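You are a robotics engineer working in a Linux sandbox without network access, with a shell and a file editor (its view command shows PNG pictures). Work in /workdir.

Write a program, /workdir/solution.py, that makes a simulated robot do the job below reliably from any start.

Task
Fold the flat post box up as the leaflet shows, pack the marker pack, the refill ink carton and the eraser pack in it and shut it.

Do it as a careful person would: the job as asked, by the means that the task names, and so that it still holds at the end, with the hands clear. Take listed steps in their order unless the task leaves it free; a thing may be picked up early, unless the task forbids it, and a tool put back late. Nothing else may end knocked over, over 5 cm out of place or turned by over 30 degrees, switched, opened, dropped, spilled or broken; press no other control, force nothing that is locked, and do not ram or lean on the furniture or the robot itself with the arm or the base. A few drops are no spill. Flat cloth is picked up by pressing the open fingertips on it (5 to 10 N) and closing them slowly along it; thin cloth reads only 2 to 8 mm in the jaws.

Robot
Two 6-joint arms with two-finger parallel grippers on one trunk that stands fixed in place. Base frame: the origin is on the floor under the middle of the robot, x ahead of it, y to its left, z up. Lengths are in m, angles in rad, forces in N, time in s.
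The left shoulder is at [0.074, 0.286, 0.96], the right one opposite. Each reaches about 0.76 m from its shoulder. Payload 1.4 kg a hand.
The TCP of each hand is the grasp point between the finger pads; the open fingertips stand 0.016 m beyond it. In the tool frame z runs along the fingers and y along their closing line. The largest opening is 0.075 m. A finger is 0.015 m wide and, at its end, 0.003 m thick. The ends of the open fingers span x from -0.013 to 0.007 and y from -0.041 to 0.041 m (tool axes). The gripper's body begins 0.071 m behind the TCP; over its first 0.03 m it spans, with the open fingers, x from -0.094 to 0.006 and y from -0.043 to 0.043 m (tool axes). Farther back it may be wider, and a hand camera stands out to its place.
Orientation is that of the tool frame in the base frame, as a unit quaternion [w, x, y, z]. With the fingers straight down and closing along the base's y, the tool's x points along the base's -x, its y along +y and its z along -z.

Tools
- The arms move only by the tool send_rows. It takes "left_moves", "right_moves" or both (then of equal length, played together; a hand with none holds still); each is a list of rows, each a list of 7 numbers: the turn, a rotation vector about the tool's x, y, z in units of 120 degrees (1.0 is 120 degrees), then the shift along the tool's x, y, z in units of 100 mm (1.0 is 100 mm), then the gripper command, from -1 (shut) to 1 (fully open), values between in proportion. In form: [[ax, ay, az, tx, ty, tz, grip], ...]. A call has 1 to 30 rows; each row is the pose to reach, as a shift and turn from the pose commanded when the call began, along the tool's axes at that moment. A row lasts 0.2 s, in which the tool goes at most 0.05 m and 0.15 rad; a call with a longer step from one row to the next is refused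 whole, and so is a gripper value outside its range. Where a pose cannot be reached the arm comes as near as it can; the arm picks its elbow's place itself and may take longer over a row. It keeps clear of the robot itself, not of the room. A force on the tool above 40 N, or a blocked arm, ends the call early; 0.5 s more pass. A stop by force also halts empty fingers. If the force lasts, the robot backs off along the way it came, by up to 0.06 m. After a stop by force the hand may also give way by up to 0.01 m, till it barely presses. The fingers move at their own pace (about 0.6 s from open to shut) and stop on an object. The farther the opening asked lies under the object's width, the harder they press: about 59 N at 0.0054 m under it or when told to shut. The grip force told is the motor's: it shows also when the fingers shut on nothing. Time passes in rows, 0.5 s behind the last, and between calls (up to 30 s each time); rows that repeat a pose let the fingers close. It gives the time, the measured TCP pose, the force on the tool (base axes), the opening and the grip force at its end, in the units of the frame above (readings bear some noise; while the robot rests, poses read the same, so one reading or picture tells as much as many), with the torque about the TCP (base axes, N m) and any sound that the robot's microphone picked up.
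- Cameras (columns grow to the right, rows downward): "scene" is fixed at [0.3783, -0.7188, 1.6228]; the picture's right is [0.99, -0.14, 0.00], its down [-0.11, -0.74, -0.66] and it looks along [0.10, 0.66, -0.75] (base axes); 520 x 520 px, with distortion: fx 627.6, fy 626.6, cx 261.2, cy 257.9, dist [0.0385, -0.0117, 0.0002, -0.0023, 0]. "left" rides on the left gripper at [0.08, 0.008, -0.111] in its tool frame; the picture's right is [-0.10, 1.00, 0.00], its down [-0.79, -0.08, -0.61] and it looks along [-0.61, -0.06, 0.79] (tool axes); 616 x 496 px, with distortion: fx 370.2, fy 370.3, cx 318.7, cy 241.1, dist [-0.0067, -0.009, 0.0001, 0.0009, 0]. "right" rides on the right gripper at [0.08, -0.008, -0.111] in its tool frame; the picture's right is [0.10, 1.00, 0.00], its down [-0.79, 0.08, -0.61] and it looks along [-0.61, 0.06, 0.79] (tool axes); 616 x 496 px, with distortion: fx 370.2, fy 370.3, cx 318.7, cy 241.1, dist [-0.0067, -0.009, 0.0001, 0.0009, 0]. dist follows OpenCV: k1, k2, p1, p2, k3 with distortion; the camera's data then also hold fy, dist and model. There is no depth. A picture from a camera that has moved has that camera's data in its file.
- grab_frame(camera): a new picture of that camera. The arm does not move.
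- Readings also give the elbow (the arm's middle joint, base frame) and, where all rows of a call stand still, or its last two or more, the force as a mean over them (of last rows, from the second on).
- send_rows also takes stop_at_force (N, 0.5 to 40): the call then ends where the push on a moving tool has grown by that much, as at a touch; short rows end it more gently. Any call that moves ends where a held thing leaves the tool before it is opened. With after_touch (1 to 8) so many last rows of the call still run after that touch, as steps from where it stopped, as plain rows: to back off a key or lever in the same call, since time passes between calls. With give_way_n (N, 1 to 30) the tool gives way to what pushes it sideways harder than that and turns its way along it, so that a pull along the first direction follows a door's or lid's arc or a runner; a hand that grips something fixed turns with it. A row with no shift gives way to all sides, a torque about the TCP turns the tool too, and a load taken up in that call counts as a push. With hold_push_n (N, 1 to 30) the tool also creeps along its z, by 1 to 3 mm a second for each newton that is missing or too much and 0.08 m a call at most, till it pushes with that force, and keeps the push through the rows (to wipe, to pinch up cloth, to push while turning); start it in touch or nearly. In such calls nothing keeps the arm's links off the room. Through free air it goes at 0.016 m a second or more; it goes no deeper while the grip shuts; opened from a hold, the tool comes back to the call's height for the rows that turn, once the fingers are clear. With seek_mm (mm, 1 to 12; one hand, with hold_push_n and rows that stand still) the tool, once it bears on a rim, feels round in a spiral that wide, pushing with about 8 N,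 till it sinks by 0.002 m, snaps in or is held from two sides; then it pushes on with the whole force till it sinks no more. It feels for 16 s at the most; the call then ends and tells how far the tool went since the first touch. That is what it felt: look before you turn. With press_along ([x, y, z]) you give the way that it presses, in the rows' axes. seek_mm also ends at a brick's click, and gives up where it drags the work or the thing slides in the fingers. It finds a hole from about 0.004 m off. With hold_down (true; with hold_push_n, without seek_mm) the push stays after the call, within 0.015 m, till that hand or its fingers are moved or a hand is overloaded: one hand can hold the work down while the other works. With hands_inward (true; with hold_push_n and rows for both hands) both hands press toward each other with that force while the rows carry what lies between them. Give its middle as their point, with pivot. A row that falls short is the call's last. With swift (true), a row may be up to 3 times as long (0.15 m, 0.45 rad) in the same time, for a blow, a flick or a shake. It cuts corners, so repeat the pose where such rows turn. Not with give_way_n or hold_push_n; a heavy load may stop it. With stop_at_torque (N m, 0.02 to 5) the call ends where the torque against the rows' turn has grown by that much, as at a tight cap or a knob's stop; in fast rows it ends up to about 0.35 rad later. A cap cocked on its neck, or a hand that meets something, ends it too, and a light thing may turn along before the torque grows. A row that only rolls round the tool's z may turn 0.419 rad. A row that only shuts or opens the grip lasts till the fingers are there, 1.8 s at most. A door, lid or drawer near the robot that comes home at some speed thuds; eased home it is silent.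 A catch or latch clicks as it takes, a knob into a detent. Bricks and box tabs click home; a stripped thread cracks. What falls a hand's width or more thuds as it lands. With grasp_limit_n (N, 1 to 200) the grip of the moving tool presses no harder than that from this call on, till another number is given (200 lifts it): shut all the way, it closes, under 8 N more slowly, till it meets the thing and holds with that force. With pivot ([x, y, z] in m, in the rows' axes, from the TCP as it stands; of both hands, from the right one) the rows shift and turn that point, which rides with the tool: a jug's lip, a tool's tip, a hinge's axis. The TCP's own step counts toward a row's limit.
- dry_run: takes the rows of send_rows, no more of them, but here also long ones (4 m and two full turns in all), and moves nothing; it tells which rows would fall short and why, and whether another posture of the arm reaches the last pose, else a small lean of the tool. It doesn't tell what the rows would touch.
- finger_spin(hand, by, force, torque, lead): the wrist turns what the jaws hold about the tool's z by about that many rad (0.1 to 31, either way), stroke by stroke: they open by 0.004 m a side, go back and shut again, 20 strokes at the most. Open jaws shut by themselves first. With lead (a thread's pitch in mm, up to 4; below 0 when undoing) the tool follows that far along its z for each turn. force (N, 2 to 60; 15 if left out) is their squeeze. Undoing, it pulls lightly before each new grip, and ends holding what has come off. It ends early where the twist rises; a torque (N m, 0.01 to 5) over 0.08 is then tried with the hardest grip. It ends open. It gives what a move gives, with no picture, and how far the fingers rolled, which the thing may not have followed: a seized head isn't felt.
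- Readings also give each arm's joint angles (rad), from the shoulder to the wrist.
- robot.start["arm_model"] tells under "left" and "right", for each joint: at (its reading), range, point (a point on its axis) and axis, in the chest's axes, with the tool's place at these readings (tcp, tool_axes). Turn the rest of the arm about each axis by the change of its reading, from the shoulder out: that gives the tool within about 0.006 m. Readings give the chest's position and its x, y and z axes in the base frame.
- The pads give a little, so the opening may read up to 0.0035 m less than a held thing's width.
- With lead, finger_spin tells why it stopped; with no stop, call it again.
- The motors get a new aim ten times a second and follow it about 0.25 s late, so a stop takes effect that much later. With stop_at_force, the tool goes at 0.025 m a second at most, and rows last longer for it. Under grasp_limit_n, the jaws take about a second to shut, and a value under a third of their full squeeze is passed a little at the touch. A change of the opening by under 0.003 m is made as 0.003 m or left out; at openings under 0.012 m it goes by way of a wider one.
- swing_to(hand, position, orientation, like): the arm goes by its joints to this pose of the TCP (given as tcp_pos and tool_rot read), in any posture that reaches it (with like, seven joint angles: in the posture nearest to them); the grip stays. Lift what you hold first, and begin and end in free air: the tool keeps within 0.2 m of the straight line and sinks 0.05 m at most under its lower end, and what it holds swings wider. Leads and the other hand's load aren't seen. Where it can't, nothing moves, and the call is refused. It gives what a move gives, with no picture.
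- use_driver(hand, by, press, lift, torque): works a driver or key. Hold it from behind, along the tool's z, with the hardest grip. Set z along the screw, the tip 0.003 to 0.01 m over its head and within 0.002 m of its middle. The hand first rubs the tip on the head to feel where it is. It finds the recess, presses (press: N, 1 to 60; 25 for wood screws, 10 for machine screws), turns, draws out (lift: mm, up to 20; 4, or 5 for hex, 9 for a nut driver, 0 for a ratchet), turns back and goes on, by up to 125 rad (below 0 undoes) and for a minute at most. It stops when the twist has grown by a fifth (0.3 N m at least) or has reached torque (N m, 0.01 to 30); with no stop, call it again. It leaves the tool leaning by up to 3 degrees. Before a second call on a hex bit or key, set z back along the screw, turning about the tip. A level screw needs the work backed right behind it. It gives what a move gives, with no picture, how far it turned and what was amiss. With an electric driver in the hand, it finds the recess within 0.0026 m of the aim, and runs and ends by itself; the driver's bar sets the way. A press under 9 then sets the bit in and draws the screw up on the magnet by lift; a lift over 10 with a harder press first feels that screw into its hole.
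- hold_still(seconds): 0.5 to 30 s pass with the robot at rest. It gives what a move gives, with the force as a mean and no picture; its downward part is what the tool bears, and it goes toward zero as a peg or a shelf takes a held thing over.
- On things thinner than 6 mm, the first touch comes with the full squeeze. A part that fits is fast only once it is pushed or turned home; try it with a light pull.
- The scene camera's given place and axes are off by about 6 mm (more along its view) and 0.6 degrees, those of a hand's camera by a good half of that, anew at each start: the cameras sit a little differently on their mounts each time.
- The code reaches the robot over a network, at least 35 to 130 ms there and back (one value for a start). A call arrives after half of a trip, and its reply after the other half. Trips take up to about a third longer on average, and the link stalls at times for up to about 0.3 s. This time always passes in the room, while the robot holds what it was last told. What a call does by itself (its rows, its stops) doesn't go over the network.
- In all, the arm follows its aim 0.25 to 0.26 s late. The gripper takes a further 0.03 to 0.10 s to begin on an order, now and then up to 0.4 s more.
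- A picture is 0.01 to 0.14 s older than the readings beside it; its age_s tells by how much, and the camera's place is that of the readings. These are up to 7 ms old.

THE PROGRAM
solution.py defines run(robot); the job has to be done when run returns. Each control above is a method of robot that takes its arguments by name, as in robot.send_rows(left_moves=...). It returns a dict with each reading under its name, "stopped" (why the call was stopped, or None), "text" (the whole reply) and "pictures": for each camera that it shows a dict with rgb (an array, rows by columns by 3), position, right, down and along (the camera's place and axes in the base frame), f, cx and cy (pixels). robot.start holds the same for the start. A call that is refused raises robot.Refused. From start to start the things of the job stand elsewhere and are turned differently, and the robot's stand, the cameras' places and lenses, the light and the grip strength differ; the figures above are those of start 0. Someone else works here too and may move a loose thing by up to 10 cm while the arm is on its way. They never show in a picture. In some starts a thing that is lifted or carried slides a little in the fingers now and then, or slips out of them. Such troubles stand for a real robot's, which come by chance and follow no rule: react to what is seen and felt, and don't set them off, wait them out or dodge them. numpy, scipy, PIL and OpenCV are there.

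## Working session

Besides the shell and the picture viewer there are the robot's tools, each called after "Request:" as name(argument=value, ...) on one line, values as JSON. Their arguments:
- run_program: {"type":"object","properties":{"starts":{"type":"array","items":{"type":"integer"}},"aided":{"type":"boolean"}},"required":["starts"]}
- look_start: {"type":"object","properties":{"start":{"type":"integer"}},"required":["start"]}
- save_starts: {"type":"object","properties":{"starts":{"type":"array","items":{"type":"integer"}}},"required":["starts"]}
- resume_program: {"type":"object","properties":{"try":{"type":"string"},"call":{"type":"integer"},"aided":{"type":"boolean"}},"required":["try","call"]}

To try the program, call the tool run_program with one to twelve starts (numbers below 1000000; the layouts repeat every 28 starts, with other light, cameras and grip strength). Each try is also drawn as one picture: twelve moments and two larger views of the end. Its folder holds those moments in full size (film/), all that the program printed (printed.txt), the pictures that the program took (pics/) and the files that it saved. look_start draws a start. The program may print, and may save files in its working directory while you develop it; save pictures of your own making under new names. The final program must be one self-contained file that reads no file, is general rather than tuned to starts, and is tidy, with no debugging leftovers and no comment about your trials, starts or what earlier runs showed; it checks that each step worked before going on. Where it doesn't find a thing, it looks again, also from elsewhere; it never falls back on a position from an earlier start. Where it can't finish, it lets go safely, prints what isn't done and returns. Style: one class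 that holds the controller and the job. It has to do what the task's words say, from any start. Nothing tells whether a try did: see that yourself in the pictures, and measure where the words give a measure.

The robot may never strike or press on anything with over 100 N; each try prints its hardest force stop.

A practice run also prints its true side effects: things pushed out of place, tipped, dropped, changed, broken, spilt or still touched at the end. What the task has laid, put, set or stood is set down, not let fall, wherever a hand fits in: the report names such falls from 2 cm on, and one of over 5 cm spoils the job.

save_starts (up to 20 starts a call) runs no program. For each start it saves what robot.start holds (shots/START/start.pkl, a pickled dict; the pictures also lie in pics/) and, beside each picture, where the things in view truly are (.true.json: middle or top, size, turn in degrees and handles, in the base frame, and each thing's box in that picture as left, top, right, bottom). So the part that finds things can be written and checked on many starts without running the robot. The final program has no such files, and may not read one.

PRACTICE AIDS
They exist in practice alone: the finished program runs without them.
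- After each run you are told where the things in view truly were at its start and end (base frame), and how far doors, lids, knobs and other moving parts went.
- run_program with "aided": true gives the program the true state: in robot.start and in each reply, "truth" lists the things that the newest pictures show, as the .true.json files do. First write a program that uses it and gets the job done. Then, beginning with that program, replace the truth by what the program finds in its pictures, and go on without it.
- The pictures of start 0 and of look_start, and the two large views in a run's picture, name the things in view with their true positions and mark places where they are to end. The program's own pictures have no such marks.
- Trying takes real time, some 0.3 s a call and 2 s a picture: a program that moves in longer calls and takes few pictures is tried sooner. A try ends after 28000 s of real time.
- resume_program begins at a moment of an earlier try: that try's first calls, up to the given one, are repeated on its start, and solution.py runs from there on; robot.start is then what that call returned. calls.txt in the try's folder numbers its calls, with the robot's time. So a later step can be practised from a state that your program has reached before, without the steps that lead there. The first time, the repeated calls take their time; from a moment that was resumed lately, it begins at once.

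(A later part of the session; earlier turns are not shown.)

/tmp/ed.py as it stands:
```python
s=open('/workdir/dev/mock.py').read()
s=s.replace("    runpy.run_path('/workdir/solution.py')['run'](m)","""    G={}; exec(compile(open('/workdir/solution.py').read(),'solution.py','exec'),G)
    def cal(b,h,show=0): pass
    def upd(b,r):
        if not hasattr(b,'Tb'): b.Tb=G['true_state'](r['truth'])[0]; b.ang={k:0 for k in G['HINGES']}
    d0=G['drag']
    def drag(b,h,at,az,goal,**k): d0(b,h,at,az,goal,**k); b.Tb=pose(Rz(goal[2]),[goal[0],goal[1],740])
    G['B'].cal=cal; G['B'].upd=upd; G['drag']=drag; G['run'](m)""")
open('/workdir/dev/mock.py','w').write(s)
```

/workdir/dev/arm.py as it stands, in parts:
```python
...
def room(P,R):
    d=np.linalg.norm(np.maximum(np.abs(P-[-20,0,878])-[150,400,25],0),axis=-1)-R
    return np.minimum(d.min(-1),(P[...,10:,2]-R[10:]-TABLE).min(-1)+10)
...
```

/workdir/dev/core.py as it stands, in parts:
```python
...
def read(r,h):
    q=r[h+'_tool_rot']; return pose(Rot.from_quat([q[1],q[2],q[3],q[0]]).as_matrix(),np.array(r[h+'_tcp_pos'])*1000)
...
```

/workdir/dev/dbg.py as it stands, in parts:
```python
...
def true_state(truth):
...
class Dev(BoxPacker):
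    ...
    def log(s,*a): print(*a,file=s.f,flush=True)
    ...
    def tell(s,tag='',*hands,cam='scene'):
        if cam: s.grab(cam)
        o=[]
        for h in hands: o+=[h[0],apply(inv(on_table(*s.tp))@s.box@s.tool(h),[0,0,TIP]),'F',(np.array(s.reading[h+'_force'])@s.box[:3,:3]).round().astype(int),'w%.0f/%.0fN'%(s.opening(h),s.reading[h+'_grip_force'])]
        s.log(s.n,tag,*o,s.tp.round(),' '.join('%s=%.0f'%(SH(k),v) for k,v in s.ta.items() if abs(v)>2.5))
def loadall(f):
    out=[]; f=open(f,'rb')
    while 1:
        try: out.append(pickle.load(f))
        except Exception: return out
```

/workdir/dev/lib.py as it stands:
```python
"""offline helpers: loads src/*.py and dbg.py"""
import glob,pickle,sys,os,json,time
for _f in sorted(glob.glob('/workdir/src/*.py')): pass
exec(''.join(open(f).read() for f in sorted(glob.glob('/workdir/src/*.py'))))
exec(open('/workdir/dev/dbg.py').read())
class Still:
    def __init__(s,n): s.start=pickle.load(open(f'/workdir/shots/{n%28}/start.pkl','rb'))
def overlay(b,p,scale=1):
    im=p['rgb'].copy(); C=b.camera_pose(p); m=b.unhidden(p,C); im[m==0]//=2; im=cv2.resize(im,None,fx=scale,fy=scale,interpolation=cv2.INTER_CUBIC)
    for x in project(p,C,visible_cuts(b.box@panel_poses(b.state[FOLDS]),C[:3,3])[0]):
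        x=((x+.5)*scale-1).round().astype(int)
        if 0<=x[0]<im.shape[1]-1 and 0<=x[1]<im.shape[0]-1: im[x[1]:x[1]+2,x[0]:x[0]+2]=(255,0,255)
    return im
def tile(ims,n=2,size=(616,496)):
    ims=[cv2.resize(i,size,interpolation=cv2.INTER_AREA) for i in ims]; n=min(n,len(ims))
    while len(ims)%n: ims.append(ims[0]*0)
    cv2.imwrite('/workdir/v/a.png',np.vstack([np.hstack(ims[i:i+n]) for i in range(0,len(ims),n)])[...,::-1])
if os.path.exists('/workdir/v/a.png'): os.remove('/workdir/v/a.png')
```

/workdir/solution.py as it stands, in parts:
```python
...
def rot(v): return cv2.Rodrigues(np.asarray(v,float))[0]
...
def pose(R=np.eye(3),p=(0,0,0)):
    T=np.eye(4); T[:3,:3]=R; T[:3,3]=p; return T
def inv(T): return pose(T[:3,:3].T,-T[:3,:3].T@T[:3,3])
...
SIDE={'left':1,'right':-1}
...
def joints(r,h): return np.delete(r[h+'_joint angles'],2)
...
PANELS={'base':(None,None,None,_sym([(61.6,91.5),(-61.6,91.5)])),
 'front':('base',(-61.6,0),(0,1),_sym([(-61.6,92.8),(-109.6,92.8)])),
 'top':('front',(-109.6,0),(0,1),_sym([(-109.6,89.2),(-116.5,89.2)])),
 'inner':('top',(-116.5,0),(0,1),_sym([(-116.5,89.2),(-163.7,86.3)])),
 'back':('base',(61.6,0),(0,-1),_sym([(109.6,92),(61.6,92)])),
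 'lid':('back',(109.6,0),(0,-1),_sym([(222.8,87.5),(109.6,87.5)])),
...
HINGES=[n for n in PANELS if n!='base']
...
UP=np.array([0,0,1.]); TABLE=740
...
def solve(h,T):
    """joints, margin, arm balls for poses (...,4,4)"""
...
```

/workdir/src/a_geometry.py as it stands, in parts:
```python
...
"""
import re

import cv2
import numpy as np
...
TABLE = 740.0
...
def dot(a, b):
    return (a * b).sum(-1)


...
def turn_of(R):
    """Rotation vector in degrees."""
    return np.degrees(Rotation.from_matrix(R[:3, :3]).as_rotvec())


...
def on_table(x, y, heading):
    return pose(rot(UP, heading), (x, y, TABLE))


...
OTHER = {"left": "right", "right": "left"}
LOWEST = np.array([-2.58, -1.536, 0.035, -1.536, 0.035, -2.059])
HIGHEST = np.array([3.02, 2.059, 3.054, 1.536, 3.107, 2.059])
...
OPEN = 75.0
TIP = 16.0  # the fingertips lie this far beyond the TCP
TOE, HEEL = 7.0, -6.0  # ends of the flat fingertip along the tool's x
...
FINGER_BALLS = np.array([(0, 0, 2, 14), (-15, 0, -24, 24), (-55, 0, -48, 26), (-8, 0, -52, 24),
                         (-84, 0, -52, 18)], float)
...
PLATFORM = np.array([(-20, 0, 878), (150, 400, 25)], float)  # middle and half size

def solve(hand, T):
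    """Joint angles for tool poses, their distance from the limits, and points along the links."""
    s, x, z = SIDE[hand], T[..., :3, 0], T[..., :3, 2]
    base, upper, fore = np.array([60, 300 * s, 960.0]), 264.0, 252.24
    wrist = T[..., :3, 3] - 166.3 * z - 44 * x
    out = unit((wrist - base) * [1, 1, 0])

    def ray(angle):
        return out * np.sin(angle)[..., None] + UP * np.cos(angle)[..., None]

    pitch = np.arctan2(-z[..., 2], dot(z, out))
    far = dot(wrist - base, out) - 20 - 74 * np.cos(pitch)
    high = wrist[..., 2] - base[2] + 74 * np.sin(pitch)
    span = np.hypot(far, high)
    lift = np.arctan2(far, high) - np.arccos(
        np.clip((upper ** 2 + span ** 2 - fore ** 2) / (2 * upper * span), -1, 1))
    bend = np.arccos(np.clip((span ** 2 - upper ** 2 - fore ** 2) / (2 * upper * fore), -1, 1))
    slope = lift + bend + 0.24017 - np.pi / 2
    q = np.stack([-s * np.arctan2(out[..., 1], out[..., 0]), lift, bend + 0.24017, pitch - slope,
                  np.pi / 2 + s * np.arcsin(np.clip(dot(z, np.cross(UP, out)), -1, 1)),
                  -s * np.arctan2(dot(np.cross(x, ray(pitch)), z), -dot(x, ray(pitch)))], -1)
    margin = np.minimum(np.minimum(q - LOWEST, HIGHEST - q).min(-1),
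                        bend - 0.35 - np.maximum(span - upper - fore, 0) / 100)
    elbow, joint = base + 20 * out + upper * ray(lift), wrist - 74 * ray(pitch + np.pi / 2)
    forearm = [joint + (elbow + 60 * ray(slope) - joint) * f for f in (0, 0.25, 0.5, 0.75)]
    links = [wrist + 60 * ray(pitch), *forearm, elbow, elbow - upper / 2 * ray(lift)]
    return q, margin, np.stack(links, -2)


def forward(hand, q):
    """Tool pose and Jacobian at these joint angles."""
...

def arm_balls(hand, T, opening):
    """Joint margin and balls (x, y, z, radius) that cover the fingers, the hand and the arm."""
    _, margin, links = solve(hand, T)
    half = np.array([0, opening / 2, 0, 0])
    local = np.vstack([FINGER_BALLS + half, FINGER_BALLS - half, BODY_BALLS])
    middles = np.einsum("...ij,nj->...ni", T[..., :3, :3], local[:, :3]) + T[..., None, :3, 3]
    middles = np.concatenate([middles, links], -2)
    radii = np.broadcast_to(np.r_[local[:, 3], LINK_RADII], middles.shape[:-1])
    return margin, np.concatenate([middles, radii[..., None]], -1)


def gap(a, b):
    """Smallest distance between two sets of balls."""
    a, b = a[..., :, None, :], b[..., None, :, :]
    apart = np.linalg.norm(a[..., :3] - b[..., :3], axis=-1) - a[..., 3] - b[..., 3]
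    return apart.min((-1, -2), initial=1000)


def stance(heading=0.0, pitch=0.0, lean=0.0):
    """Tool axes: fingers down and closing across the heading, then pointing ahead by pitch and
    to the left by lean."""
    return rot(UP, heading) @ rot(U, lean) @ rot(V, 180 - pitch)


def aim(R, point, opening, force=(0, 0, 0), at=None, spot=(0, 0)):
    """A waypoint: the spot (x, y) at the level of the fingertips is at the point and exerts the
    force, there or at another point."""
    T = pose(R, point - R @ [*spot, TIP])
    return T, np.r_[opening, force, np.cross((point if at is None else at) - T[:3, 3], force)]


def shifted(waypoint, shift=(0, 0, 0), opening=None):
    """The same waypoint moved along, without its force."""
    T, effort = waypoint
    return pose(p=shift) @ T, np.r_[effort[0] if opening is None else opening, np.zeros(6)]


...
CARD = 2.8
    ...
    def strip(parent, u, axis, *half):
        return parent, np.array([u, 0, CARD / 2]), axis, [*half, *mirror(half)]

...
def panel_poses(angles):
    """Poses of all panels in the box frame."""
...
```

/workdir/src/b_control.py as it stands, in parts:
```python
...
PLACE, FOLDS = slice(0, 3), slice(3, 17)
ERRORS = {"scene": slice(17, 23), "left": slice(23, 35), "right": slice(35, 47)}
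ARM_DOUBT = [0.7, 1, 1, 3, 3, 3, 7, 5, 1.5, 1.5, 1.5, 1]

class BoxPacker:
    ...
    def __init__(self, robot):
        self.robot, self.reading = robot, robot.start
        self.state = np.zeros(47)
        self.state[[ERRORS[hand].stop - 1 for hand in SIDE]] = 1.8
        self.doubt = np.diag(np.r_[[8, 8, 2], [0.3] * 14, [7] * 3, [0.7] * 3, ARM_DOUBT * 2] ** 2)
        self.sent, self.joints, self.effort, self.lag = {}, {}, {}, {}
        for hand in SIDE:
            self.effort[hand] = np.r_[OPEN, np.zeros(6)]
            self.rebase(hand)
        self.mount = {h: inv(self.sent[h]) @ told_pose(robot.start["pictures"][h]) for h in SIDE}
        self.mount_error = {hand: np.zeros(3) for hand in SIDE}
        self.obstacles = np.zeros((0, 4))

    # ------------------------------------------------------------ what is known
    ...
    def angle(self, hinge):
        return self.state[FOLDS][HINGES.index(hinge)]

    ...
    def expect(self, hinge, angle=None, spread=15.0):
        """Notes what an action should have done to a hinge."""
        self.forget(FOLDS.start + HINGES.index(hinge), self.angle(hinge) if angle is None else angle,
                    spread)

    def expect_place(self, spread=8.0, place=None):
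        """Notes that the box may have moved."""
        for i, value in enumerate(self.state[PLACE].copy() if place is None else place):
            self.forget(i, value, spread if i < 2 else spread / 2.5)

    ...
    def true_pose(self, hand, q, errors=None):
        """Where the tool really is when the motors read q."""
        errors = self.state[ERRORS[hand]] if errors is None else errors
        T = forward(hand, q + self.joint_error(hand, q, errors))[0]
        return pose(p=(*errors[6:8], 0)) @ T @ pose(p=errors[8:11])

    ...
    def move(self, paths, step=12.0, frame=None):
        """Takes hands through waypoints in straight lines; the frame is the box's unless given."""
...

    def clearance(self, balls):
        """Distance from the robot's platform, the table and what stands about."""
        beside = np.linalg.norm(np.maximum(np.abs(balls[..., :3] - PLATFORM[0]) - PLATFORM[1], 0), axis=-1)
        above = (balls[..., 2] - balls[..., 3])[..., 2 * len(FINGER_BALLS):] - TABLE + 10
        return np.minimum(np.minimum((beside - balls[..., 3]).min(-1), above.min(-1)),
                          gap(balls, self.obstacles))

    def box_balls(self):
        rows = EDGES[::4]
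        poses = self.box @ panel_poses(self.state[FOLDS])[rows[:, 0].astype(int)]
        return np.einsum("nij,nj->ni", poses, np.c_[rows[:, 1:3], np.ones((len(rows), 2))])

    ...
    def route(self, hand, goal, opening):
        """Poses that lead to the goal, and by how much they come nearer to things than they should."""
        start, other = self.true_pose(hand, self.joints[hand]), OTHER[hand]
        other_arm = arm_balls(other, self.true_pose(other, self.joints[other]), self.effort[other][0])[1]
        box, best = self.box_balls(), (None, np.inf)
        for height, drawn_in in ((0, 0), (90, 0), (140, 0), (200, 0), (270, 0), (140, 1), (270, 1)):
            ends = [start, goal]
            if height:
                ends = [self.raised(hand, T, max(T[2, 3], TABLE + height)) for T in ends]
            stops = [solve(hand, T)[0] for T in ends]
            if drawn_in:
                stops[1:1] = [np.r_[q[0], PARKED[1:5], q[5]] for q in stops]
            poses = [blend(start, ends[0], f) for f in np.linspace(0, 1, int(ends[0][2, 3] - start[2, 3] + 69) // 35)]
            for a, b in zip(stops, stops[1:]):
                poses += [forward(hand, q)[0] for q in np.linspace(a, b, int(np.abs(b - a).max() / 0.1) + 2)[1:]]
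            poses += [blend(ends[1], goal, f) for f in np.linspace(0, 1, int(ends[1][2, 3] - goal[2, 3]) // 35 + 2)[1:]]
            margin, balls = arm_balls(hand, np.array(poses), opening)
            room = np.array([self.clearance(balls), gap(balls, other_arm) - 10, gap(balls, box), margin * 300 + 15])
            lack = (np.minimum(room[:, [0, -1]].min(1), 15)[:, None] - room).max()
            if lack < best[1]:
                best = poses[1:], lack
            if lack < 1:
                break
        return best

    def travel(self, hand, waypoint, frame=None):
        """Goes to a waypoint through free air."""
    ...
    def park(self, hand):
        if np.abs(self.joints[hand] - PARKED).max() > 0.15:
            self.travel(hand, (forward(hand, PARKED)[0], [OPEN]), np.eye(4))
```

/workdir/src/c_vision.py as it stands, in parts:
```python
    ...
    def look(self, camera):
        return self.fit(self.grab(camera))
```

View /workdir/start0/pics/000_scene.png

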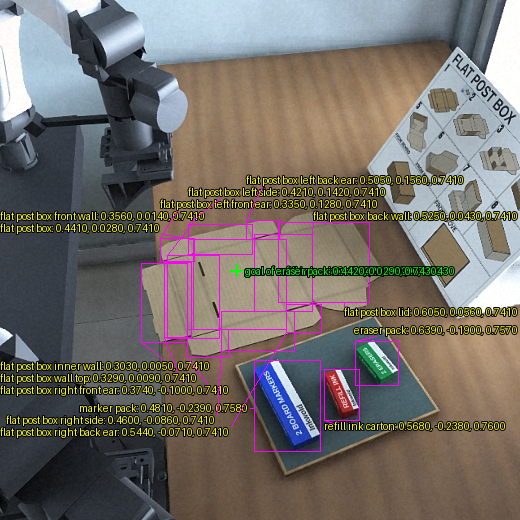

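```bash
cd /workdir && cat > dev/t3.py <<'E'
exec(open('/workdir/dev/lib.py').read())
for n in range(28):
    th=json.load(open(f'/workdir/shots/{n}/pics/000_scene.true.json'))['things']; p,a=true_state(th)
    o=[t for t in th if not t['name'].startswith('flat post') and 'goal' not in t['name']]
    print(n,p.round().astype(int),*['%s(%d,%d,%d)'%(t['name'][0],t['centre'][0]*1000,t['centre'][1]*1000,t['yaw']) for t in o])
print([t for t in th if 'top' in t['name'] or t['name']=='flat post box' or 'marker' in t['name']])
E
python3 dev/t3.py
```

```text
0 [441  28  10] m(481,-239,106) r(568,-238,99) e(639,-190,111)
1 [452 174  61] m(534,-295,175) r(565,-213,168) e(545,-130,180)
2 [295 134  20] m(338,-248,128) r(418,-214,121) e(465,-143,133) g(407,-198,126)
3 [338  33  32] m(539,-243,-72) r(452,-248,-79) e(384,-299,-67)
4 [514 119  95] m(581,-189,-55) r(499,-219,-62) e(448,-288,-50) g(510,-236,-57)
5 [427 128 -18] m(420,-138,-13) r(378,-215,-20) e(386,-300,-8) g(398,-220,-15)
6 [362  62  39] m(460,-301,-79) r(373,-295,-86) e(299,-338,-74) g(376,-315,-81)
7 [388 288  32] m(516,-147,-157) r(504,-60,-164) e(448,4,-152)
8 [418 266   3] m(470,-135,133) r(547,-94,126) e(588,-19,138)
9 [407 126 -15] m(361,-222,100) r(448,-230,93) e(523,-189,105)
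10 [314 101  -9] m(368,-180,85) r(450,-211,78) e(533,-192,90)
11 [456 163 -15] m(530,-247,165) r(574,-171,158) e(569,-86,170)
12 [438  70  16] m(457,-340,178) r(482,-256,171) e(457,-175,-177) g(462,-255,176)
13 [387  50 -10] m(403,-199,42) r(442,-276,35) e(517,-318,47)
14 [337 191  31] m(340,-36,30) r(362,-120,23) e(427,-177,35) g(380,-111,28)
15 [280 124  -6] m(427,-238,-178) r(447,-153,175) e(417,-73,-173)
16 [430 135  16] m(504,-255,151) r(565,-192,144) e(580,-108,156)
17 [445 265 110] m(580,-141,-110) r(508,-91,-117) e(423,-90,-105)
18 [444 151 -16] m(450,-158,37) r(483,-239,30) e(553,-287,42)
19 [343 117  11] m(497,-94,-15) r(453,-169,-22) e(457,-254,-10) g(472,-175,-17)
20 [442 228  99] m(444,-106,-14) r(402,-183,-21) e(409,-268,-9) g(421,-188,-16)
21 [452 276   8] m(333,-51,105) r(420,-52,98) e(492,-5,110) g(416,-32,103)
22 [457  30  66] m(643,-337,-85) r(557,-321,-92) e(479,-355,-80)
23 [301 217  75] m(395,-169,96) r(481,-183,89) e(559,-148,101)
24 [499 283 131] m(576,-173,163) r(622,-98,156) e(619,-13,168)
25 [441 153  61] m(462,-258,179) r(487,-174,172) e(462,-92,-176)
26 [272 238  -5] m(349,-38,39) r(384,-118,32) e(456,-164,44)
27 [379 197  17] m(540,-141,-73) r(453,-143,-80) e(383,-192,-68)
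[{'name': 'flat post box', 'centre': [0.379, 0.197, 0.741], 'size': [0.183, 0.123, 0.003], 'yaw': -73.0, 'tilt': 0, 'foot_top_z': [0.74, 0.743], 'box': [207, 270, 307, 381]}, {'name': 'marker pack', 'centre': [0.54, -0.141, 0.758], 'size': [0.142, 0.042, 0.018], 'yaw': -73.0, 'tilt': 0, 'foot_top_z': [0.749, 0.767]}, {'name': 'flat post box wall top', 'centre': [0.271, 0.164, 0.741], 'moves': 'turns', 'axis': [-0.29, 0.96, 0.0], 'pivot': [0.274, 0.165, 0.741], 'now': -0.0, 'shut_open': [90.0, 0.0], 'box': [332, 282, 342, 384]}]
```

```bash
cd /workdir && mkdir -p dev/old && mv dev/{arm,base0,c1,c2,core,e1,e2,e3,e4,e5,e6,fit0,kin0,mock,model,mot,show,t1}.py dev/mk.sh dev/old/ && cat > src/d_fold.py <<'E'
    # ------------------------------------------------------------ folding

    def approach(self, hand, waypoint, height=55):
        """Hovers over a waypoint and looks where the box lies."""
        self.travel(hand, shifted(waypoint, UP * height))
        self.look(hand)
        self.move({hand: [shifted(waypoint, UP * height)]})

    def carry(self, hand, grip, R, place):
        """Slides the box to a new place by a standing wall."""
        self.approach(hand, aim(R, grip, 30), 45)
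        self.move({hand: [aim(R, grip, 30), aim(R, grip, 0), aim(R, grip, 0)]})
        start = self.state[PLACE].copy()
        way = [inv(self.box) @ on_table(*p) for p in np.linspace(start, place, 8)[1:]]
        T, effort = aim(R, grip + 3 * UP, 0)
        self.move({hand: [(T, effort)] + [(M @ T, effort) for M in way]}, step=20)
        self.expect_place(6, place)
        self.move({hand: [aim(R, grip, 0), aim(R, grip, 30), aim(R, grip, 30), aim(R, grip + 45 * UP, 30)]}, step=20)
        self.look(hand)

    def fold_flat(self, hand, name, along, R, press=30, push=12, top=75, over=150):
        _, point, axis, outline = PANELS[name]
        out = np.cross(UP, axis)
        hinge, length = point + along * np.abs(axis), dot(outline - point[:2], out[:2]).max()
        spot = (TOE if R[2, 0] < -0.05 else 0, 0)

        def span(inside, tilt, opening, press=0, push=0, share=1.0, height=0):
            Q = rot(axis, tilt)
            inner, line = hinge - out * inside + UP * (CARD / 2 + height + 2.7 * np.sin(np.radians(tilt))), Q @ out * opening
            return aim(Q @ R, inner + line / 2, opening, -UP * press - out * push, inner + line * (1 - share), spot)

        def lifted(inside, angle):
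            c, s = np.cos(np.radians(angle)), np.sin(np.radians(angle))
            far, high = inside + length * c + 1.4 * s, (length - 2) * s - 1.4 * c - 1.4
            return span(inside, np.degrees(np.arctan2(high, far)), np.hypot(far, high), press, push * (angle < 40))

        def turned(angle, opening, press, radius=22):
            Q = rot(axis, angle - 90)
            return aim(Q @ R, hinge + Q @ UP * radius, opening, -UP * press, hinge + Q @ UP * length * (angle > 135), spot)

        i = OPEN - 3 - length
        self.approach(hand, span(i, -2, OPEN), 30)
        for _ in range(4):
            if self.angle(name) > 25:
                break
            self.move({hand: [span(i, -2, OPEN, height=3), span(i, -2, OPEN, press, 0, 0.7), span(i - 5, -2.3, 67, press, 0, 0.7),
                              span(i - 5, -2.3, 67, press, push, 0.7)]
                       + [lifted(i - 5 - d, a) for a, d in ((3, 3), (9, 6), (16, 8), (24, 10), (32, 11), (55, 12), (top, 12))]}, step=10)
            self.tell("lift", hand, cam=hand)
            self.move({hand: [span(i - 17, top * 0.7, 62, 10), span(i - 17, 0, 62, 10), span(i - 17, 0, 62, height=3),
                              span(i, -2, OPEN, height=40)]}, step=10)
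            self.expect(name, 25)
            self.expect_place(10)
            self.look(hand)
        self.move({hand: [span(5, 0, 60, height=40), span(5, 0, 60, height=3), span(5, 0, 60, 10), span(4, 8, 45, 10), span(3, 8, 30, 10),
                          span(3, 5, 16, 8), span(3, 0, 16), span(3, 0, 16, height=22), span(0, 0, 0, height=22),
                          span(0, 0, 0, height=22)]}, step=10)
        self.tell("closed", hand, cam=hand)
        press = 22 if "side" in name else 5
        self.move({hand: [turned(90, 0, 5), turned(110, 0, 5), turned(130, 0, 5)] + [turned(over, 0, press)] * 3}, step=10)
        self.tell("over", hand, cam=hand)
        self.move({hand: [turned(130, 0, 3), turned(110, 0, 3), turned(90, 0, 2), turned(90, 30, 0), turned(90, 30, 0),
                          turned(90, 30, 0, 70)]}, step=15)
        self.expect(name, 88, 8)
        for other in HINGES:
            if PANELS[other][0] == name:
                self.expect(other, -15, 10)
        self.expect_place(8)
        self.look(hand)

    def hold(self, hand, point, R, force=15):
        spot = (TOE if R[2, 0] < -0.05 else 0, 0)
        point = np.r_[point, CARD]
        self.approach(hand, aim(R, point, 0, spot=spot), 65)
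        self.move({hand: [aim(R, point + 3 * UP, 0, spot=spot), aim(R, point, 0, -UP * force, spot=spot)]})

    def lift_off(self, hand, height=70):
        T = inv(self.box) @ self.true_pose(hand, self.joints[hand])
        self.move({hand: [shifted((T, self.effort[hand]), UP * z) for z in (2, height)]}, step=25)

    def fold_ear(self, hand, which, end, R, over=165):
        away, inward = (-U if end == "front" else U), -SIDE[which] * V
        corner = away * 58.3 - inward * 91.5
        spot = (TOE if R[2, 0] < -0.05 else 0, 0)

        def at(ahead, inside, outside=12, height=8):
            opening = max(inside + outside, 0)
            return aim(R, corner + away * ahead + inward * (inside - opening / 2) + UP * height, opening, spot=spot)

        path = [at(36, -35)] + [at(42 * np.cos(a), 38 * np.sin(a)) for a in np.radians([0, 25, 50, 75, 100, 125])]
        path += [at(-32, 24, 4)] + [at(-32, 1.4 + 38 * np.tan(np.radians(180 - over)), 1.4)] * 2
        self.approach(hand, path[0], 55)
        self.move({hand: path[:3]})
        self.tell("ear a", hand, cam=hand)
        self.move({hand: path[3:6]})
        self.tell("ear b", hand, cam=hand)
        self.move({hand: path[6:]})
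        self.tell("ear c", hand, cam=hand)
        self.move({hand: [at(-32, 24, 8), at(-15, 38), at(12, 38), at(12, 38, height=65)]}, step=20)
        self.expect(f"{which} {end} ear", 95, 12)
        self.expect(f"{which} side", spread=5)
        self.look(hand)
E
cat > dev/mk.sh <<'E'
# mk.sh exp.py : development build
cd /workdir; cat src/*.py dev/dbg.py dev/$1 > solution.py
E
cat > dev/mock.py <<'E'
"""mock.py start | mock.py run call : kinematic stand-in; catches crashes, long rows and reach problems offline"""
import sys,os,json,pickle,glob
exec(compile(open('/workdir/solution.py').read(),'solution.py','exec'))
class Mock:
    class Refused(Exception): pass
    def __init__(s,n):
        s.start=pickle.load(open(f'/workdir/shots/{n%28}/start.pkl','rb')); s.start['truth']=json.load(open(f'/workdir/shots/{n%28}/pics/000_scene.true.json'))['things']
        s.T={h:forward(h,np.delete(s.start[h+'_joint angles'],2))[0] for h in SIDE}; s.g={h:.075 for h in SIDE}; s.n=0; s.rows=0
    def state(s):
        r={k:v for k,v in s.start.items() if k not in('arm_model','truth','pictures')}; s.n+=1; r['stopped']=None
        for h in SIDE: r[h+'_gripper_width']=s.g[h]; r[h+'_joint angles']=list(np.insert(solve(h,s.T[h])[0],2,0))
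        return r
    def send_rows(s,**k):
        for h in SIDE:
            T0=s.T[h]; bad=None
            for row in k.get(h+'_moves',[]):
                T=T0@pose(rot(row[:3],120),np.array(row[3:6])*100); D=inv(s.T[h])@T
                if np.linalg.norm(D[:3,3])>50 or np.linalg.norm(turn_of(D))>8.59: raise s.Refused('long row')
                if solve(h,T)[1]<0.01: bad=solve(h,T)[0].round(2).tolist()
                s.T[h]=T; s.g[h]=(row[6]+1)*.0375
            if bad: print('call',s.n+1,h,'at limit',bad)
        s.rows+=max(len(k.get(h+'_moves',[])) for h in SIDE)
        g=gap(*[arm_balls(h,s.T[h],s.g[h]*1000)[1] for h in SIDE])
        if g<15: print('call',s.n+1,'arms gap',round(g))
        return s.state()
    def hold_still(s,seconds): return s.state()
def mock_look(b,camera):
    b.doubt[:17]=0; b.doubt[:,:17]=0
    for h in HINGES:
        if b.angle(h)==25: b.expect(h,35,0)
    return True
Dev.look=mock_look; Dev.tell=lambda *a,**k:None; Dev.mark=lambda s:None; Dev.calibrate=lambda *a:None
if __name__=='__main__':
    os.makedirs('/tmp/mock',exist_ok=True); os.chdir('/tmp/mock')
    if len(sys.argv)>2:
        f=glob.glob('/workdir/runs/%s*/state.pkl'%sys.argv[1])[0]; m=Mock(int(f.split('start')[1].split('/')[0])); S=[x for x in loadall(f) if x['vars']['n']<=int(sys.argv[2])][-1]
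        m.T={h:forward(h,S['q'][h])[0] for h in SIDE}; m.start=dict(m.state(),time=S['time']); m.n=S['vars']['n']
    else: m=Mock(int(sys.argv[1]))
    run(m); print(open('log.txt').read()[-1500:],'mock ok',m.n,'calls',m.rows/5,'s')
E
cat > dev/x.py <<'E'
def begin(robot):
    b=Dev(robot); b.cheat=True
    if b.n==0: b.expect_place(8,b.tp); b.look('scene'); b.park('right')
    return b
def run(robot):
    b=begin(robot); P=lambda *a:np.array(a,float)
    b.fold_flat('left','left side',0,stance(0))
    b.carry('left',P(0,91.5,30),stance(0),P(370,200,0))
    b.fold_flat('left','right side',0,stance(0))
    b.carry('left',P(0,-91.5,30),stance(0),P(380,90,10))
    b.park('left')
    b.hold('right',(-135,-45),stance(40,20))
    b.fold_ear('left','left','back',stance(0))
E
sh dev/mk.sh x.py && python3 dev/mock.py 6
```

```text
call 4 left at limit [0.6, 1.46, 0.93, 1.54, 1.82, 1.51]
call 5 left at limit [0.61, 1.8, 0.36, 1.54, 1.83, 1.56]
call 6 left at limit [0.58, 1.17, 1.21, 1.54, 1.79, 1.39]
call 8 left at limit [0.62, 1.82, 0.24, 1.54, 1.82, 1.52]
call 9 left at limit [0.59, 1.21, 1.08, 1.54, 1.76, 1.37]
 mock ok 37 calls 82.8 s
```

View /workdir/shots/6/pics/000_scene.png

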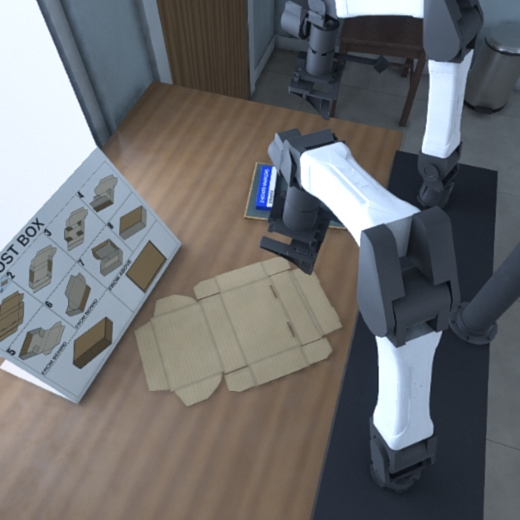

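```bash
cd /workdir && git init -q 2>/dev/null; printf 'runs/\nshots/\nv/\npics/\nstart0/\n*.npy\n' > .gitignore; python3 - <<'E'
import re
s=open('src/b_control.py').read()
s=s.replace('''        self.obstacles = np.zeros((0, 4))
''','''        self.ground = np.full((*MAP_SIZE, 3), 500.0)
''')
s=s.replace('''        beside = np.linalg.norm(np.maximum(np.abs(balls[..., :3] - PLATFORM[0]) - PLATFORM[1], 0), axis=-1)
        above = (balls[..., 2] - balls[..., 3])[..., 2 * len(FINGER_BALLS):] - TABLE + 10
        return np.minimum(np.minimum((beside - balls[..., 3]).min(-1), above.min(-1)),
                          gap(balls, self.obstacles))
''','''        radius, height = balls[..., 3], balls[..., 2] - TABLE
        _, low, tall = self.room(balls)
        platform = np.linalg.norm(np.maximum(np.abs(balls[..., :3] - PLATFORM[0]) - PLATFORM[1], 0), axis=-1)
        table = height + np.where(np.arange(radius.shape[-1]) < 2 * len(FINGER_BALLS), 100, 10)
        return (np.min([platform, table, tall + height / 5, np.hypot(low, np.maximum(height - 25, 0))], 0) - radius).min(-1)
''')
s=s.replace('''    def clearance(self''','''    def room(self, points):
        """Distances from the table's front edge, from anything on the table, and from tall things."""
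        cell = np.clip((points[..., :2] - MAP_CORNER) / CELL + 0.5, 0, np.array(MAP_SIZE) - 1).astype(int)
        return np.moveaxis(self.ground[cell[..., 0], cell[..., 1]], -1, 0)

    def clearance(self''')
s=s.replace('''ARM_DOUBT = [''','''MAP_CORNER, MAP_SIZE, CELL = np.array([0, -640]), (240, 360), 4.0
ARM_DOUBT = [''')
open('src/b_control.py','w').write(s)
s=open('src/a_geometry.py').read()
a=s.index('def aim('); b=s.index('def shifted')
s=s[:a]+'''def aim(R, point, opening, force=(0, 0, 0), at=None, lead=0.0):
    """A waypoint: the middle between the fingertips (or a spot that much nearer to their toes) is
    at the point and exerts the force, there or at another point."""
    T = pose(R, point - R @ [lead, 0, TIP])
    return T, np.r_[opening, force, np.cross((point if at is None else at) - T[:3, 3], force)]


def lowest(R):
    """Where the fingertip is lowest, between heel and toe."""
    return np.clip(-60 * R[2, 0], HEEL / 2, TOE)


'''+s[b:]
open('src/a_geometry.py','w').write(s)
E
cat > src/a_paths.py <<'E'

# ---------------------------------------------------------------- strokes of the hands
# Each function gives named lists of waypoints in the box frame for tool axes R.

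def hinge_line(name, along):
    """A point on the hinge of a flat panel, the hinge's axis, the way out and the panel's length."""
    _, point, axis, outline = PANELS[name]
    out = np.cross(UP, axis)
    return point + along * np.abs(axis), axis, out, dot(outline - point[:2], out[:2]).max()


def raising(name, along, R, press=30, push=12):
    """One fingertip pins the blank, the other levers the panel up by its edge."""
    hinge, axis, out, length = hinge_line(name, along)

    def span(inside, tilt, opening, press=0, push=0, share=1.0, height=0):
        Q = rot(axis, tilt)
        inner = hinge - out * inside + UP * (CARD / 2 + height + 2.7 * np.sin(np.radians(tilt)))
        line = Q @ out * opening
        return aim(Q @ R, inner + line / 2, opening, -UP * press - out * push, inner + line * (1 - share), lowest(R))

    def lifted(inside, angle):
        c, s = np.cos(np.radians(angle)), np.sin(np.radians(angle))
        far, high = inside + length * c + 1.4 * s, (length - 2) * s - 1.4 * c - 1.4
        return span(inside, np.degrees(np.arctan2(high, far)), np.hypot(far, high), press, push * (angle < 40))

    pin = OPEN - 8 - length
    steps = ((3, 3), (9, 6), (16, 8), (24, 10), (32, 11), (55, 12), (75, 12))
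    return {"lever": [span(pin + 5, -2, OPEN, height=3), span(pin + 5, -2, OPEN, press, 0, 0.7),
                      span(pin, -2.3, 67, press, 0, 0.7), span(pin, -2.3, 67, press, push, 0.7),
                      *(lifted(pin - more, angle) for angle, more in steps)],
            "ease": [span(pin - 12, 30, 62, 10), span(pin - 12, 0, 62, 10), span(pin - 12, 0, 62, height=3),
                     span(pin - 12, 0, 62, height=50)],
            "gather": [span(5, 0, 60, height=50), span(5, 0, 60, height=3), span(5, 0, 60, 10), span(4, 8, 45, 10),
                       span(3, 8, 30, 10), span(3, 5, 16, 8), span(3, 0, 16), span(3, 0, 16, height=22)]}


def creasing(name, along, R, over, press):
    """Pinches a standing panel and bends it so far over that it springs back to upright."""
    hinge, axis, _, length = hinge_line(name, along)

    def turned(angle, opening, press, radius=22):
        Q = rot(axis, angle - 90)
        return aim(Q @ R, hinge + Q @ UP * radius, opening, -UP * press, hinge + Q @ UP * length * (angle > 135), lowest(R))

    return {"bend": [turned(90, 16, 0), turned(90, 0, 0), turned(90, 0, 0), turned(90, 0, 5), turned(110, 0, 5),
                     turned(130, 0, 5)] + [turned(over, 0, press)] * 3,
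            "release": [turned(130, 0, 3), turned(110, 0, 3), turned(90, 0, 2), turned(90, 30, 0), turned(90, 30, 0),
                        turned(90, 30, 0, 70)]}


def sweeping(which, end, R, over=165):
    """One fingertip pushes an ear round its corner, then the jaws close on the ear and its side."""
    away, inward = (-U if end == "front" else U), -SIDE[which] * V

    def at(ahead, inside, outside=12, height=7):
        opening = max(inside + outside, 0)
        point = away * (58.3 + ahead) + inward * (inside - opening / 2 - 91.5) + UP * height
        return aim(R, point, opening, lead=lowest(R))

    arc = [at(42 * np.cos(a), 38 * np.sin(a)) for a in np.radians([0, 25, 50, 75, 100, 125])]
    return {"sweep": [at(36, -35), *arc, at(-32, 24, 4)] + [at(-32, 1.4 + 38 * np.tan(np.radians(180 - over)), 1.4)] * 2,
            "release": [at(-32, 24, 8), at(-15, 38), at(12, 38), at(12, 38, height=65)]}


def pressing(point, R, force):
    """The shut fingers hold the blank down."""
    point = np.r_[point, CARD]
    return {"press": [aim(R, point + 3 * UP, 0, lead=lowest(R)), aim(R, point, 0, -UP * force, lead=lowest(R))],
            "release": [aim(R, point + height * UP, 0, lead=lowest(R)) for height in (3, 70)]}


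def gripping(point, R):
    """Takes a standing wall between the fingers."""
    return {"grip": [aim(R, point, opening, lead=lowest(R)) for opening in (30, 0, 0)],
            "release": [aim(R, point + height * UP, 30, lead=lowest(R)) for height in (0, 0, 45)]}


E
cat > src/c_zplan.py <<'E'
    # ------------------------------------------------------------ choosing how and where

    def leeway(self, hand, boxes, strokes):
        """How much room an arm has for the strokes, for each pose of the box, and its balls."""
        path = sum(strokes.values(), [])
        keys = [shifted(path[0], UP * HOVER)]
        for T, effort in path:
            if all(np.abs(T - key)[:3].max(0) @ [40, 40, 40, 1] > 15 for key, _ in keys):
                keys.append((T, effort))
        poses = boxes[:, None] @ np.array([T for T, _ in keys])
        offsets = np.radians(self.state[ERRORS[hand]][:6])
        margin, balls = arm_balls(hand, poses, max(effort[0] for _, effort in keys), offsets)
        pressed = np.array([T[:, 3] for T, effort in path if effort[3] < -8] + [[0, 0, 0, 1]])
        borne = self.room(np.einsum("nij,kj->nki", boxes, pressed))[0].min(1)
        return np.minimum(np.minimum(300 * margin - 10, self.clearance(balls)).min(1), borne - 10), balls

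    def best_way(self, ways, place, spare=10):
        """The cheapest of the ways that can be done at that place, and a hold for the other hand."""
        box, rated = on_table(*place)[None], []
        for way in ways:
            leeway, balls = self.leeway(way.hand, box, way.strokes)
            if leeway[0] > spare:
                rated.append((way.cost - min(leeway[0], 50) / 50, len(rated), way, balls[0]))
        for _, _, way, balls in sorted(rated):
            if not way.holds:
                return way, None
            other = OTHER[way.hand]
            holds = [(point, R) for point in way.holds for R in HOLDING]
            poses = box @ np.array([[pose(R, np.r_[point, z] - TIP * R[:, 2]) for z in (0, 70)] for point, R in holds])
            margin, helper = arm_balls(other, poses, 0, np.radians(self.state[ERRORS[other]][:6]))
            standing = self.box_balls(box[0])
            leeway = np.min([300 * margin.min(1) - 10, self.clearance(helper).min(1), self.room(poses[:, 0, :3, 3])[0] - 10,
                             gap(helper[:, 0], standing[standing[:, 2] > TABLE + 10]) + 5], 0)
            for i in np.flatnonzero(leeway > spare):
                leeway[i] = min(leeway[i], gap(helper[i, 0], balls.reshape(-1, 4)) - 10)
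            i = np.argmax(np.minimum(leeway, 45) - 40 * poses[:, 0, 2, 2] * (leeway > spare))
            if leeway[i] > spare:
                return way, holds[i]
        return None, None

    def footing(self, boxes):
        """How far the box stays from the things on the table, and its base from the table's edge."""
        points = self.box_balls(np.eye(4))[::2]
        edge, low, _ = self.room(np.einsum("nij,kj->nki", boxes, points))
        return np.minimum(low.min(1), edge[:, (np.abs(points[:, :2]) < [64, 94]).all(1)].min(1) + 10)

    def rated_places(self, ways, later=()):
        """Places of the box where one of the ways can be done, the handiest first."""
        x, y, heading = self.state[PLACE]
        places = np.array([(a, b, heading + turn) for a in range(200, 601, 25) for b in range(-150, 501, 25)
                           for turn in range(-120, 121, 12)], float)
        boxes = np.array([on_table(*place) for place in places])
        footing = self.footing(boxes)
        cost = (np.hypot(places[:, 0] - x, places[:, 1] - y) / 400 + np.abs(places[:, 2] - heading) / 120
                - np.minimum(footing, 40) / 40 + np.where(footing > 15, 0, np.inf))
        for step, options in enumerate([ways, *later]):
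            open_ = np.flatnonzero(np.isfinite(cost))
            least = np.full(len(open_), 2.0 if step else np.inf)
            for way in options:
                leeway = self.leeway(way.hand, boxes[open_], way.strokes)[0]
                least = np.where(leeway > 18, np.minimum(least, way.cost + 2 - np.minimum(leeway, 50) / 25), least)
            cost[open_] += least * 0.7 ** step
        return places[np.argsort(cost)[:np.isfinite(cost).sum()]]

    def handle_for(self, place):
        """A way to take the box to that place, and the poses it passes through."""
        boxes = np.array([on_table(*p) for p in np.linspace(self.state[PLACE], place, 9)])
        footing = self.footing(boxes)
        if footing.min() < min(footing[0] - 3, 10):
            return None, None
        ways = [Way(hand, gripping(np.array([0, 91.5 * s, 28]), stance(heading, pitch)), pitch / 30)
                for which, s in SIDE.items() if self.angle(which + " side") > 70
                for hand in SIDE for heading in (0, 180) for pitch in (0, 30)]
        leeways = [self.leeway(way.hand, boxes, way.strokes)[0].min() for way in ways]
        if max(leeways, default=0) < 10:
            return None, None
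        return ways[np.argmax([min(room, 50) / 25 - way.cost - 9 * (room < 10) for way, room in zip(ways, leeways)])], boxes

    def approach(self, hand, strokes, height=None):
        """Hovers over the start of the strokes and looks where the box lies."""
        hover = shifted(next(iter(strokes.values()))[0], UP * (height or HOVER))
        self.travel(hand, hover)
        self.look(hand)
        self.move({hand: [hover]})

    def carry(self, way, boxes):
        """Slides the box through these poses."""
        hand, strokes = way.hand, way.strokes
        self.park(OTHER[hand])
        self.approach(hand, strokes)
        held = shifted(strokes["grip"][-1], 3 * UP)
        self.move({hand: strokes["grip"] + [held] + [(inv(self.box) @ box @ held[0], held[1]) for box in boxes[1:]]}, step=18)
        self.expect_place(6, (*boxes[-1, :2, 3], turn_of(boxes[-1])[2]))
        self.move({hand: strokes["grip"][-1:] + strokes["release"]}, step=18)
        self.look(hand)

    def prepare(self, ways, later=()):
        """Moves the box if it must, sets the helping hand on it and hovers with the working one."""
        for _ in range(4):
            way, hold = self.best_way(ways, self.state[PLACE])
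            if way:
                break
            for place in self.rated_places(ways, later)[:400]:
                handle, boxes = self.handle_for(place)
                if handle and self.best_way(ways, place, 18)[0]:
                    self.log("carry to", place, handle.hand)
                    self.carry(handle, boxes)
                    break
        else:
            raise RuntimeError("found no place where the arms reach the box")
        self.log("way", way.hand, way.strokes[next(iter(way.strokes))][0][0][:3, [0, 2]].T.ravel(), "hold", hold and (hold[0], hold[1][:, [0, 2]].T.ravel()))
        helper = OTHER[way.hand]
        if hold:
            self.park(way.hand)
            self.hold = pressing(*hold, way.press)
            self.approach(helper, self.hold, 65)
            self.move({helper: self.hold["press"]})
        else:
            self.park(helper)
        self.approach(way.hand, way.strokes)
        return way.hand, way.strokes

E
cat > src/d_fold.py <<'E'
    # ------------------------------------------------------------ folding

    def flat_ways(self, name):
        _, _, out, _ = hinge_line(name, 0)
        heading = np.degrees(np.arctan2(out[1], out[0])) + 90
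        over, press = (150, 22) if "side" in name else (160, 5)
        ways = []
        for flip in (0, 180):
            for pitch in (0, 15, 28):
                R = stance(heading + flip, pitch)
                strokes = {**raising(name, 0, R), **creasing(name, 0, R, over, press)}
                ways += [Way(hand, strokes, (pitch / 25) ** 2) for hand in SIDE]
        return ways

    def fold_flat(self, name, later=()):
        hand, strokes = self.prepare(self.flat_ways(name), later)
        for _ in range(4):
            if self.angle(name) > 25:
                break
            self.move({hand: [shifted(strokes["lever"][0], 40 * UP)] + strokes["lever"]}, step=10)
            self.tell("lift", hand, cam=hand)
            self.move({hand: strokes["ease"]})
            self.expect(name, 25)
            self.expect_place(10)
            self.look(hand)
        self.move({hand: strokes["gather"] + strokes["bend"]}, step=10)
        self.tell("over", hand, cam=hand)
        self.move({hand: strokes["release"]}, step=15)
        self.expect(name, 88, 8)
        for other in HINGES:
            if PANELS[other][0] == name:
                self.expect(other, -15, 10)
        self.expect_place(8)
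        self.look(hand)

    def ear_ways(self, which, end):
        heading, s = (180 if end == "front" else 0), SIDE[which]
        holds = [(u, v) for u in ((85, 150, 205) if end == "front" else (-85, -140)) for v in (-60, 0, 60)]
        return [Way(hand, sweeping(which, end, R), cost, holds) for hand in SIDE for R, cost in (
            (stance(heading), 0), (stance(heading + 180, 38), 0.5))]

    def fold_ear(self, which, end, later=()):
        hand, strokes = self.prepare(self.ear_ways(which, end), later)
        for part in (slice(0, 3), slice(3, 6), slice(6, 20)):
            self.move({hand: strokes["sweep"][part]})
            self.tell("ear", hand, cam=hand)
        self.move({hand: strokes["release"]}, step=20)
        self.expect(f"{which} {end} ear", 95, 12)
        self.expect(f"{which} side", spread=5)
        self.look(hand)
        self.park(hand)
        self.move({OTHER[hand]: self.hold["release"]}, step=25)
E
python3 - <<'E'
s=open('/workdir/src/a_geometry.py').read()
s=s.replace('import re\n','import re\nfrom collections import namedtuple\n')
s=s.replace('def solve(hand, T):','def solve(hand, T, offsets=0.0):').replace('np.minimum(q - LOWEST, HIGHEST - q).min(-1),\n                        bend','np.minimum(q - offsets - LOWEST, HIGHEST - q + offsets).min(-1),\n                        bend')
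s=s.replace('def arm_balls(hand, T, opening):','def arm_balls(hand, T, opening, offsets=0.0):').replace('_, margin, links = solve(hand, T)','_, margin, links = solve(hand, T, offsets)')
open('/workdir/src/a_geometry.py','w').write(s)
s=open('/workdir/src/a_paths.py').read()
s=s.replace('''for tool axes R.

''','''for tool axes R.

# One way to do a step; holds are the points where the other hand may press on the blank meanwhile.
Way = namedtuple("Way", "hand strokes cost holds press", defaults=(0.0, (), 12.0))
HOVER = 55.0
HOLDING = [stance(heading, pitch, lean) for heading in range(0, 360, 30)
           for pitch, lean in ((0, 0), (30, 0), (0, 25), (0, -25), (25, 25), (25, -25))]


''')
open('/workdir/src/a_paths.py','w').write(s)
s=open('/workdir/src/b_control.py').read()
s=s.replace('def box_balls(self):','def box_balls(self, box):').replace('poses = self.box @ panel_poses(self.state[FOLDS])[rows','poses = box @ panel_poses(self.state[FOLDS])[rows').replace('self.box_balls(), (None','self.box_balls(self.box), (None')
open('/workdir/src/b_control.py','w').write(s)
E
cat >> dev/dbg.py <<'E'
def begin(robot,edge=290,leaflet=760):
    b=Dev(robot); b.cheat=True; b.quiet=True
    if b.n==0:
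        G=np.dstack(np.meshgrid(*[np.arange(n) for n in MAP_SIZE],indexing='ij'))*CELL+MAP_CORNER
        m=[t for t in b.truth if t['name'] in('marker pack','eraser pack')]; c=np.mean([t['centre'] for t in m],0)[:2]*1000
        d=np.linalg.norm(np.maximum(np.abs((G-c)@rot(UP,m[0]['yaw'])[:2,:2])-[105,135],0),axis=-1); tall=np.maximum(leaflet-G[...,0],0)
        b.ground=np.dstack([G[...,0]-edge,np.minimum(d,tall),tall])
        b.expect_place(8,b.tp); b.look('scene')
    return b
E
cat > dev/x.py <<'E'
def run(robot):
    b=begin(robot)
    b.fold_flat('left side')
    b.fold_flat('right side')
    E=[(w,e) for e in('back','front') for w in SIDE]
    for i,e in enumerate(E): b.fold_ear(*e,[b.ear_ways(*x) for x in E[i+1:]])
E
sh dev/mk.sh x.py && time python3 dev/mock.py 0
```

```text
way right [-0.9 -0.  -0.5  0.5 -0.  -0.9] hold None
carry to [400.  100.    9.7] left
way left [-1.  0. -0.  0.  0. -1.] hold None
way left [-1.  0. -0.  0.  0. -1.] hold ((-85, -60), array([ 0.9, -0.5, -0. , -0. ,  0. , -1. ]))
carry to [425.  200.  -86.3] left
way right [ 0.8 -0.  -0.6 -0.6  0.  -0.8] hold ((-140, 0), array([ 0.5, -0.9, -0. , -0. ,  0. , -1. ]))
way left [ 1. -0. -0. -0.  0. -1.] hold ((150, -60), array([-0.9, -0.5, -0. ,  0. ,  0. , -1. ]))
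way left [ 1. -0. -0. -0.  0. -1.] hold ((205, -60), array([-0.5, -0.9, -0. ,  0. ,  0. , -1. ]))
 mock ok 75 calls 176.2 s
real	0m5.780s
user	0m5.359s
sys	0m0.440s
```

```bash
cd /workdir && ls src dev && cat /tmp/mock/log.txt && git add -A >/dev/null 2>&1 && git -c user.name=dev -c user.email=d@d commit -qm "planner and first strokes" && echo done
```

```text
dev:
dbg.py
lg.sh
lib.py
mk.sh
mock.py
old
ortho.npy
ortho.py
t2.py
t3.py
x.py

src:
a_geometry.py
a_paths.py
b_control.py
c_vision.py
c_zplan.py
d_fold.py
way right [-0.9 -0.  -0.5  0.5 -0.  -0.9] hold None
carry to [400.  100.    9.7] left
way left [-1.  0. -0.  0.  0. -1.] hold None
way left [-1.  0. -0.  0.  0. -1.] hold ((-85, -60), array([ 0.9, -0.5, -0. , -0. ,  0. , -1. ]))
carry to [425.  200.  -86.3] left
way right [ 0.8 -0.  -0.6 -0.6  0.  -0.8] hold ((-140, 0), array([ 0.5, -0.9, -0. , -0. ,  0. , -1. ]))
way left [ 1. -0. -0. -0.  0. -1.] hold ((150, -60), array([-0.9, -0.5, -0. ,  0. ,  0. , -1. ]))
way left [ 1. -0. -0. -0.  0. -1.] hold ((205, -60), array([-0.5, -0.9, -0. ,  0. ,  0. , -1. ]))
```

```bash
cd /workdir && python3 - <<'E'
def sub(f,*pairs):
    s=open(f).read()
    for a,b in zip(pairs[::2],pairs[1::2]):
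        assert a in s,(f,a); s=s.replace(a,b)
    open(f,'w').write(s)
open('dev/ed.py','w').write('''def sub(f,*pairs):
    f='/workdir/'+f; s=open(f).read()
    for a,b in zip(pairs[::2],pairs[1::2]):
        assert a in s,(f,a); s=s.replace(a,b)
    open(f,'w').write(s)
def put(f,text):
    """replaces (or appends) the functions/methods defined in text"""
    import re
    f='/workdir/'+f; s=open(f).read(); text=text.strip('\\n')+'\\n'; ind=re.match(' *',text).group()
    for part in re.split(r'(?m)^(?=%sdef )'%ind,text)[1:]:
        name=re.match(r' *def (\\w+)',part).group(1); part=part.rstrip('\\n')+'\\n'; gap='\\n' if ind else '\\n\\n'
        m=re.search(r'(?m)^%sdef %s\\(.*\\n(?:\\n*%s .*\\n)*'%(ind,name,ind),s)
        s=s[:m.start()]+part+s[m.end():] if m else s.rstrip('\\n')+'\\n'+gap+part+gap
    open(f,'w').write(s)
def drop(f,*names):
    import re
    f='/workdir/'+f; s=open(f).read()
    for name in names:
        m=re.search(r'(?m)^( *)def %s\\(.*\\n(?:\\n*\\1 .*\\n)*\\n*'%name,s); s=s[:m.start()]+s[m.end():]
    open(f,'w').write(s)
''')
sub('src/a_paths.py','"hand strokes cost holds press"','"name hand strokes cost holds press"')
sub('src/c_zplan.py','Way(hand, gripping','Way(which, hand, gripping','return way.hand, way.strokes','return way[:3]')
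sub('src/d_fold.py','Way(hand, strokes,','Way(name, hand, strokes,','''def fold_flat(self, name, later=()):
        hand, strokes = self.prepare(self.flat_ways(name), later)''','''def fold_flat(self, name, hand, strokes):''',
'def ear_ways(self, which, end):','def ear_ways(self, name):\n        which, end, _ = name.split()','Way(hand, sweeping','Way(name, hand, sweeping',
'''def fold_ear(self, which, end, later=()):
        hand, strokes = self.prepare(self.ear_ways(which, end), later)''','def fold_ear(self, name, hand, strokes):','f"{which} {end} ear", 95','name, 95','f"{which} side", spread=5','PANELS[name][0], spread=5')
E
cat > dev/x.py <<'E'
def stage(b,names,ways,do):
    names=list(names)
    while names:
        W=[ways(n) for n in names]; name,hand,st=b.prepare(sum(W,[]),W); b.log(b.n,'==',name); do(name,hand,st); names.remove(name)
def run(robot):
    b=begin(robot)
    stage(b,['left side','right side'],b.flat_ways,b.fold_flat)
    stage(b,[h for h in HINGES if 'ear' in h],b.ear_ways,b.fold_ear)
E
sh dev/mk.sh x.py && time python3 dev/mock.py 0
```

```text
way right [-0.9 -0.  -0.5  0.5 -0.  -0.9] hold None
3 == left side
carry to [400.  100.    9.7] left
way left [-1.  0. -0.  0.  0. -1.] hold None
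16 == right side
way left [-1.  0. -0.  0.  0. -1.] hold ((-85, -60), array([ 0.9, -0.5, -0. , -0. ,  0. , -1. ]))
29 == left back ear
way right [-0.8  0.  -0.6  0.6 -0.  -0.8] hold ((150, 60), array([-0.5, -0.9, -0. ,  0. ,  0. , -1. ]))
42 == right front ear
carry to [425.  125.   93.7] left
way left [-1.  0. -0.  0.  0. -1.] hold ((-140, 60), array([ 0.9,  0.5, -0. , -0. , -0. , -1. ]))
58 == right back ear
way right [-0.8  0.  -0.6  0.6 -0.  -0.8] hold ((150, -60), array([-1.,  0., -0.,  0.,  0., -1.]))
71 == left front ear
 mock ok 78 calls 188.6 s
real	0m7.600s
user	0m7.157s
sys	0m0.499s
```

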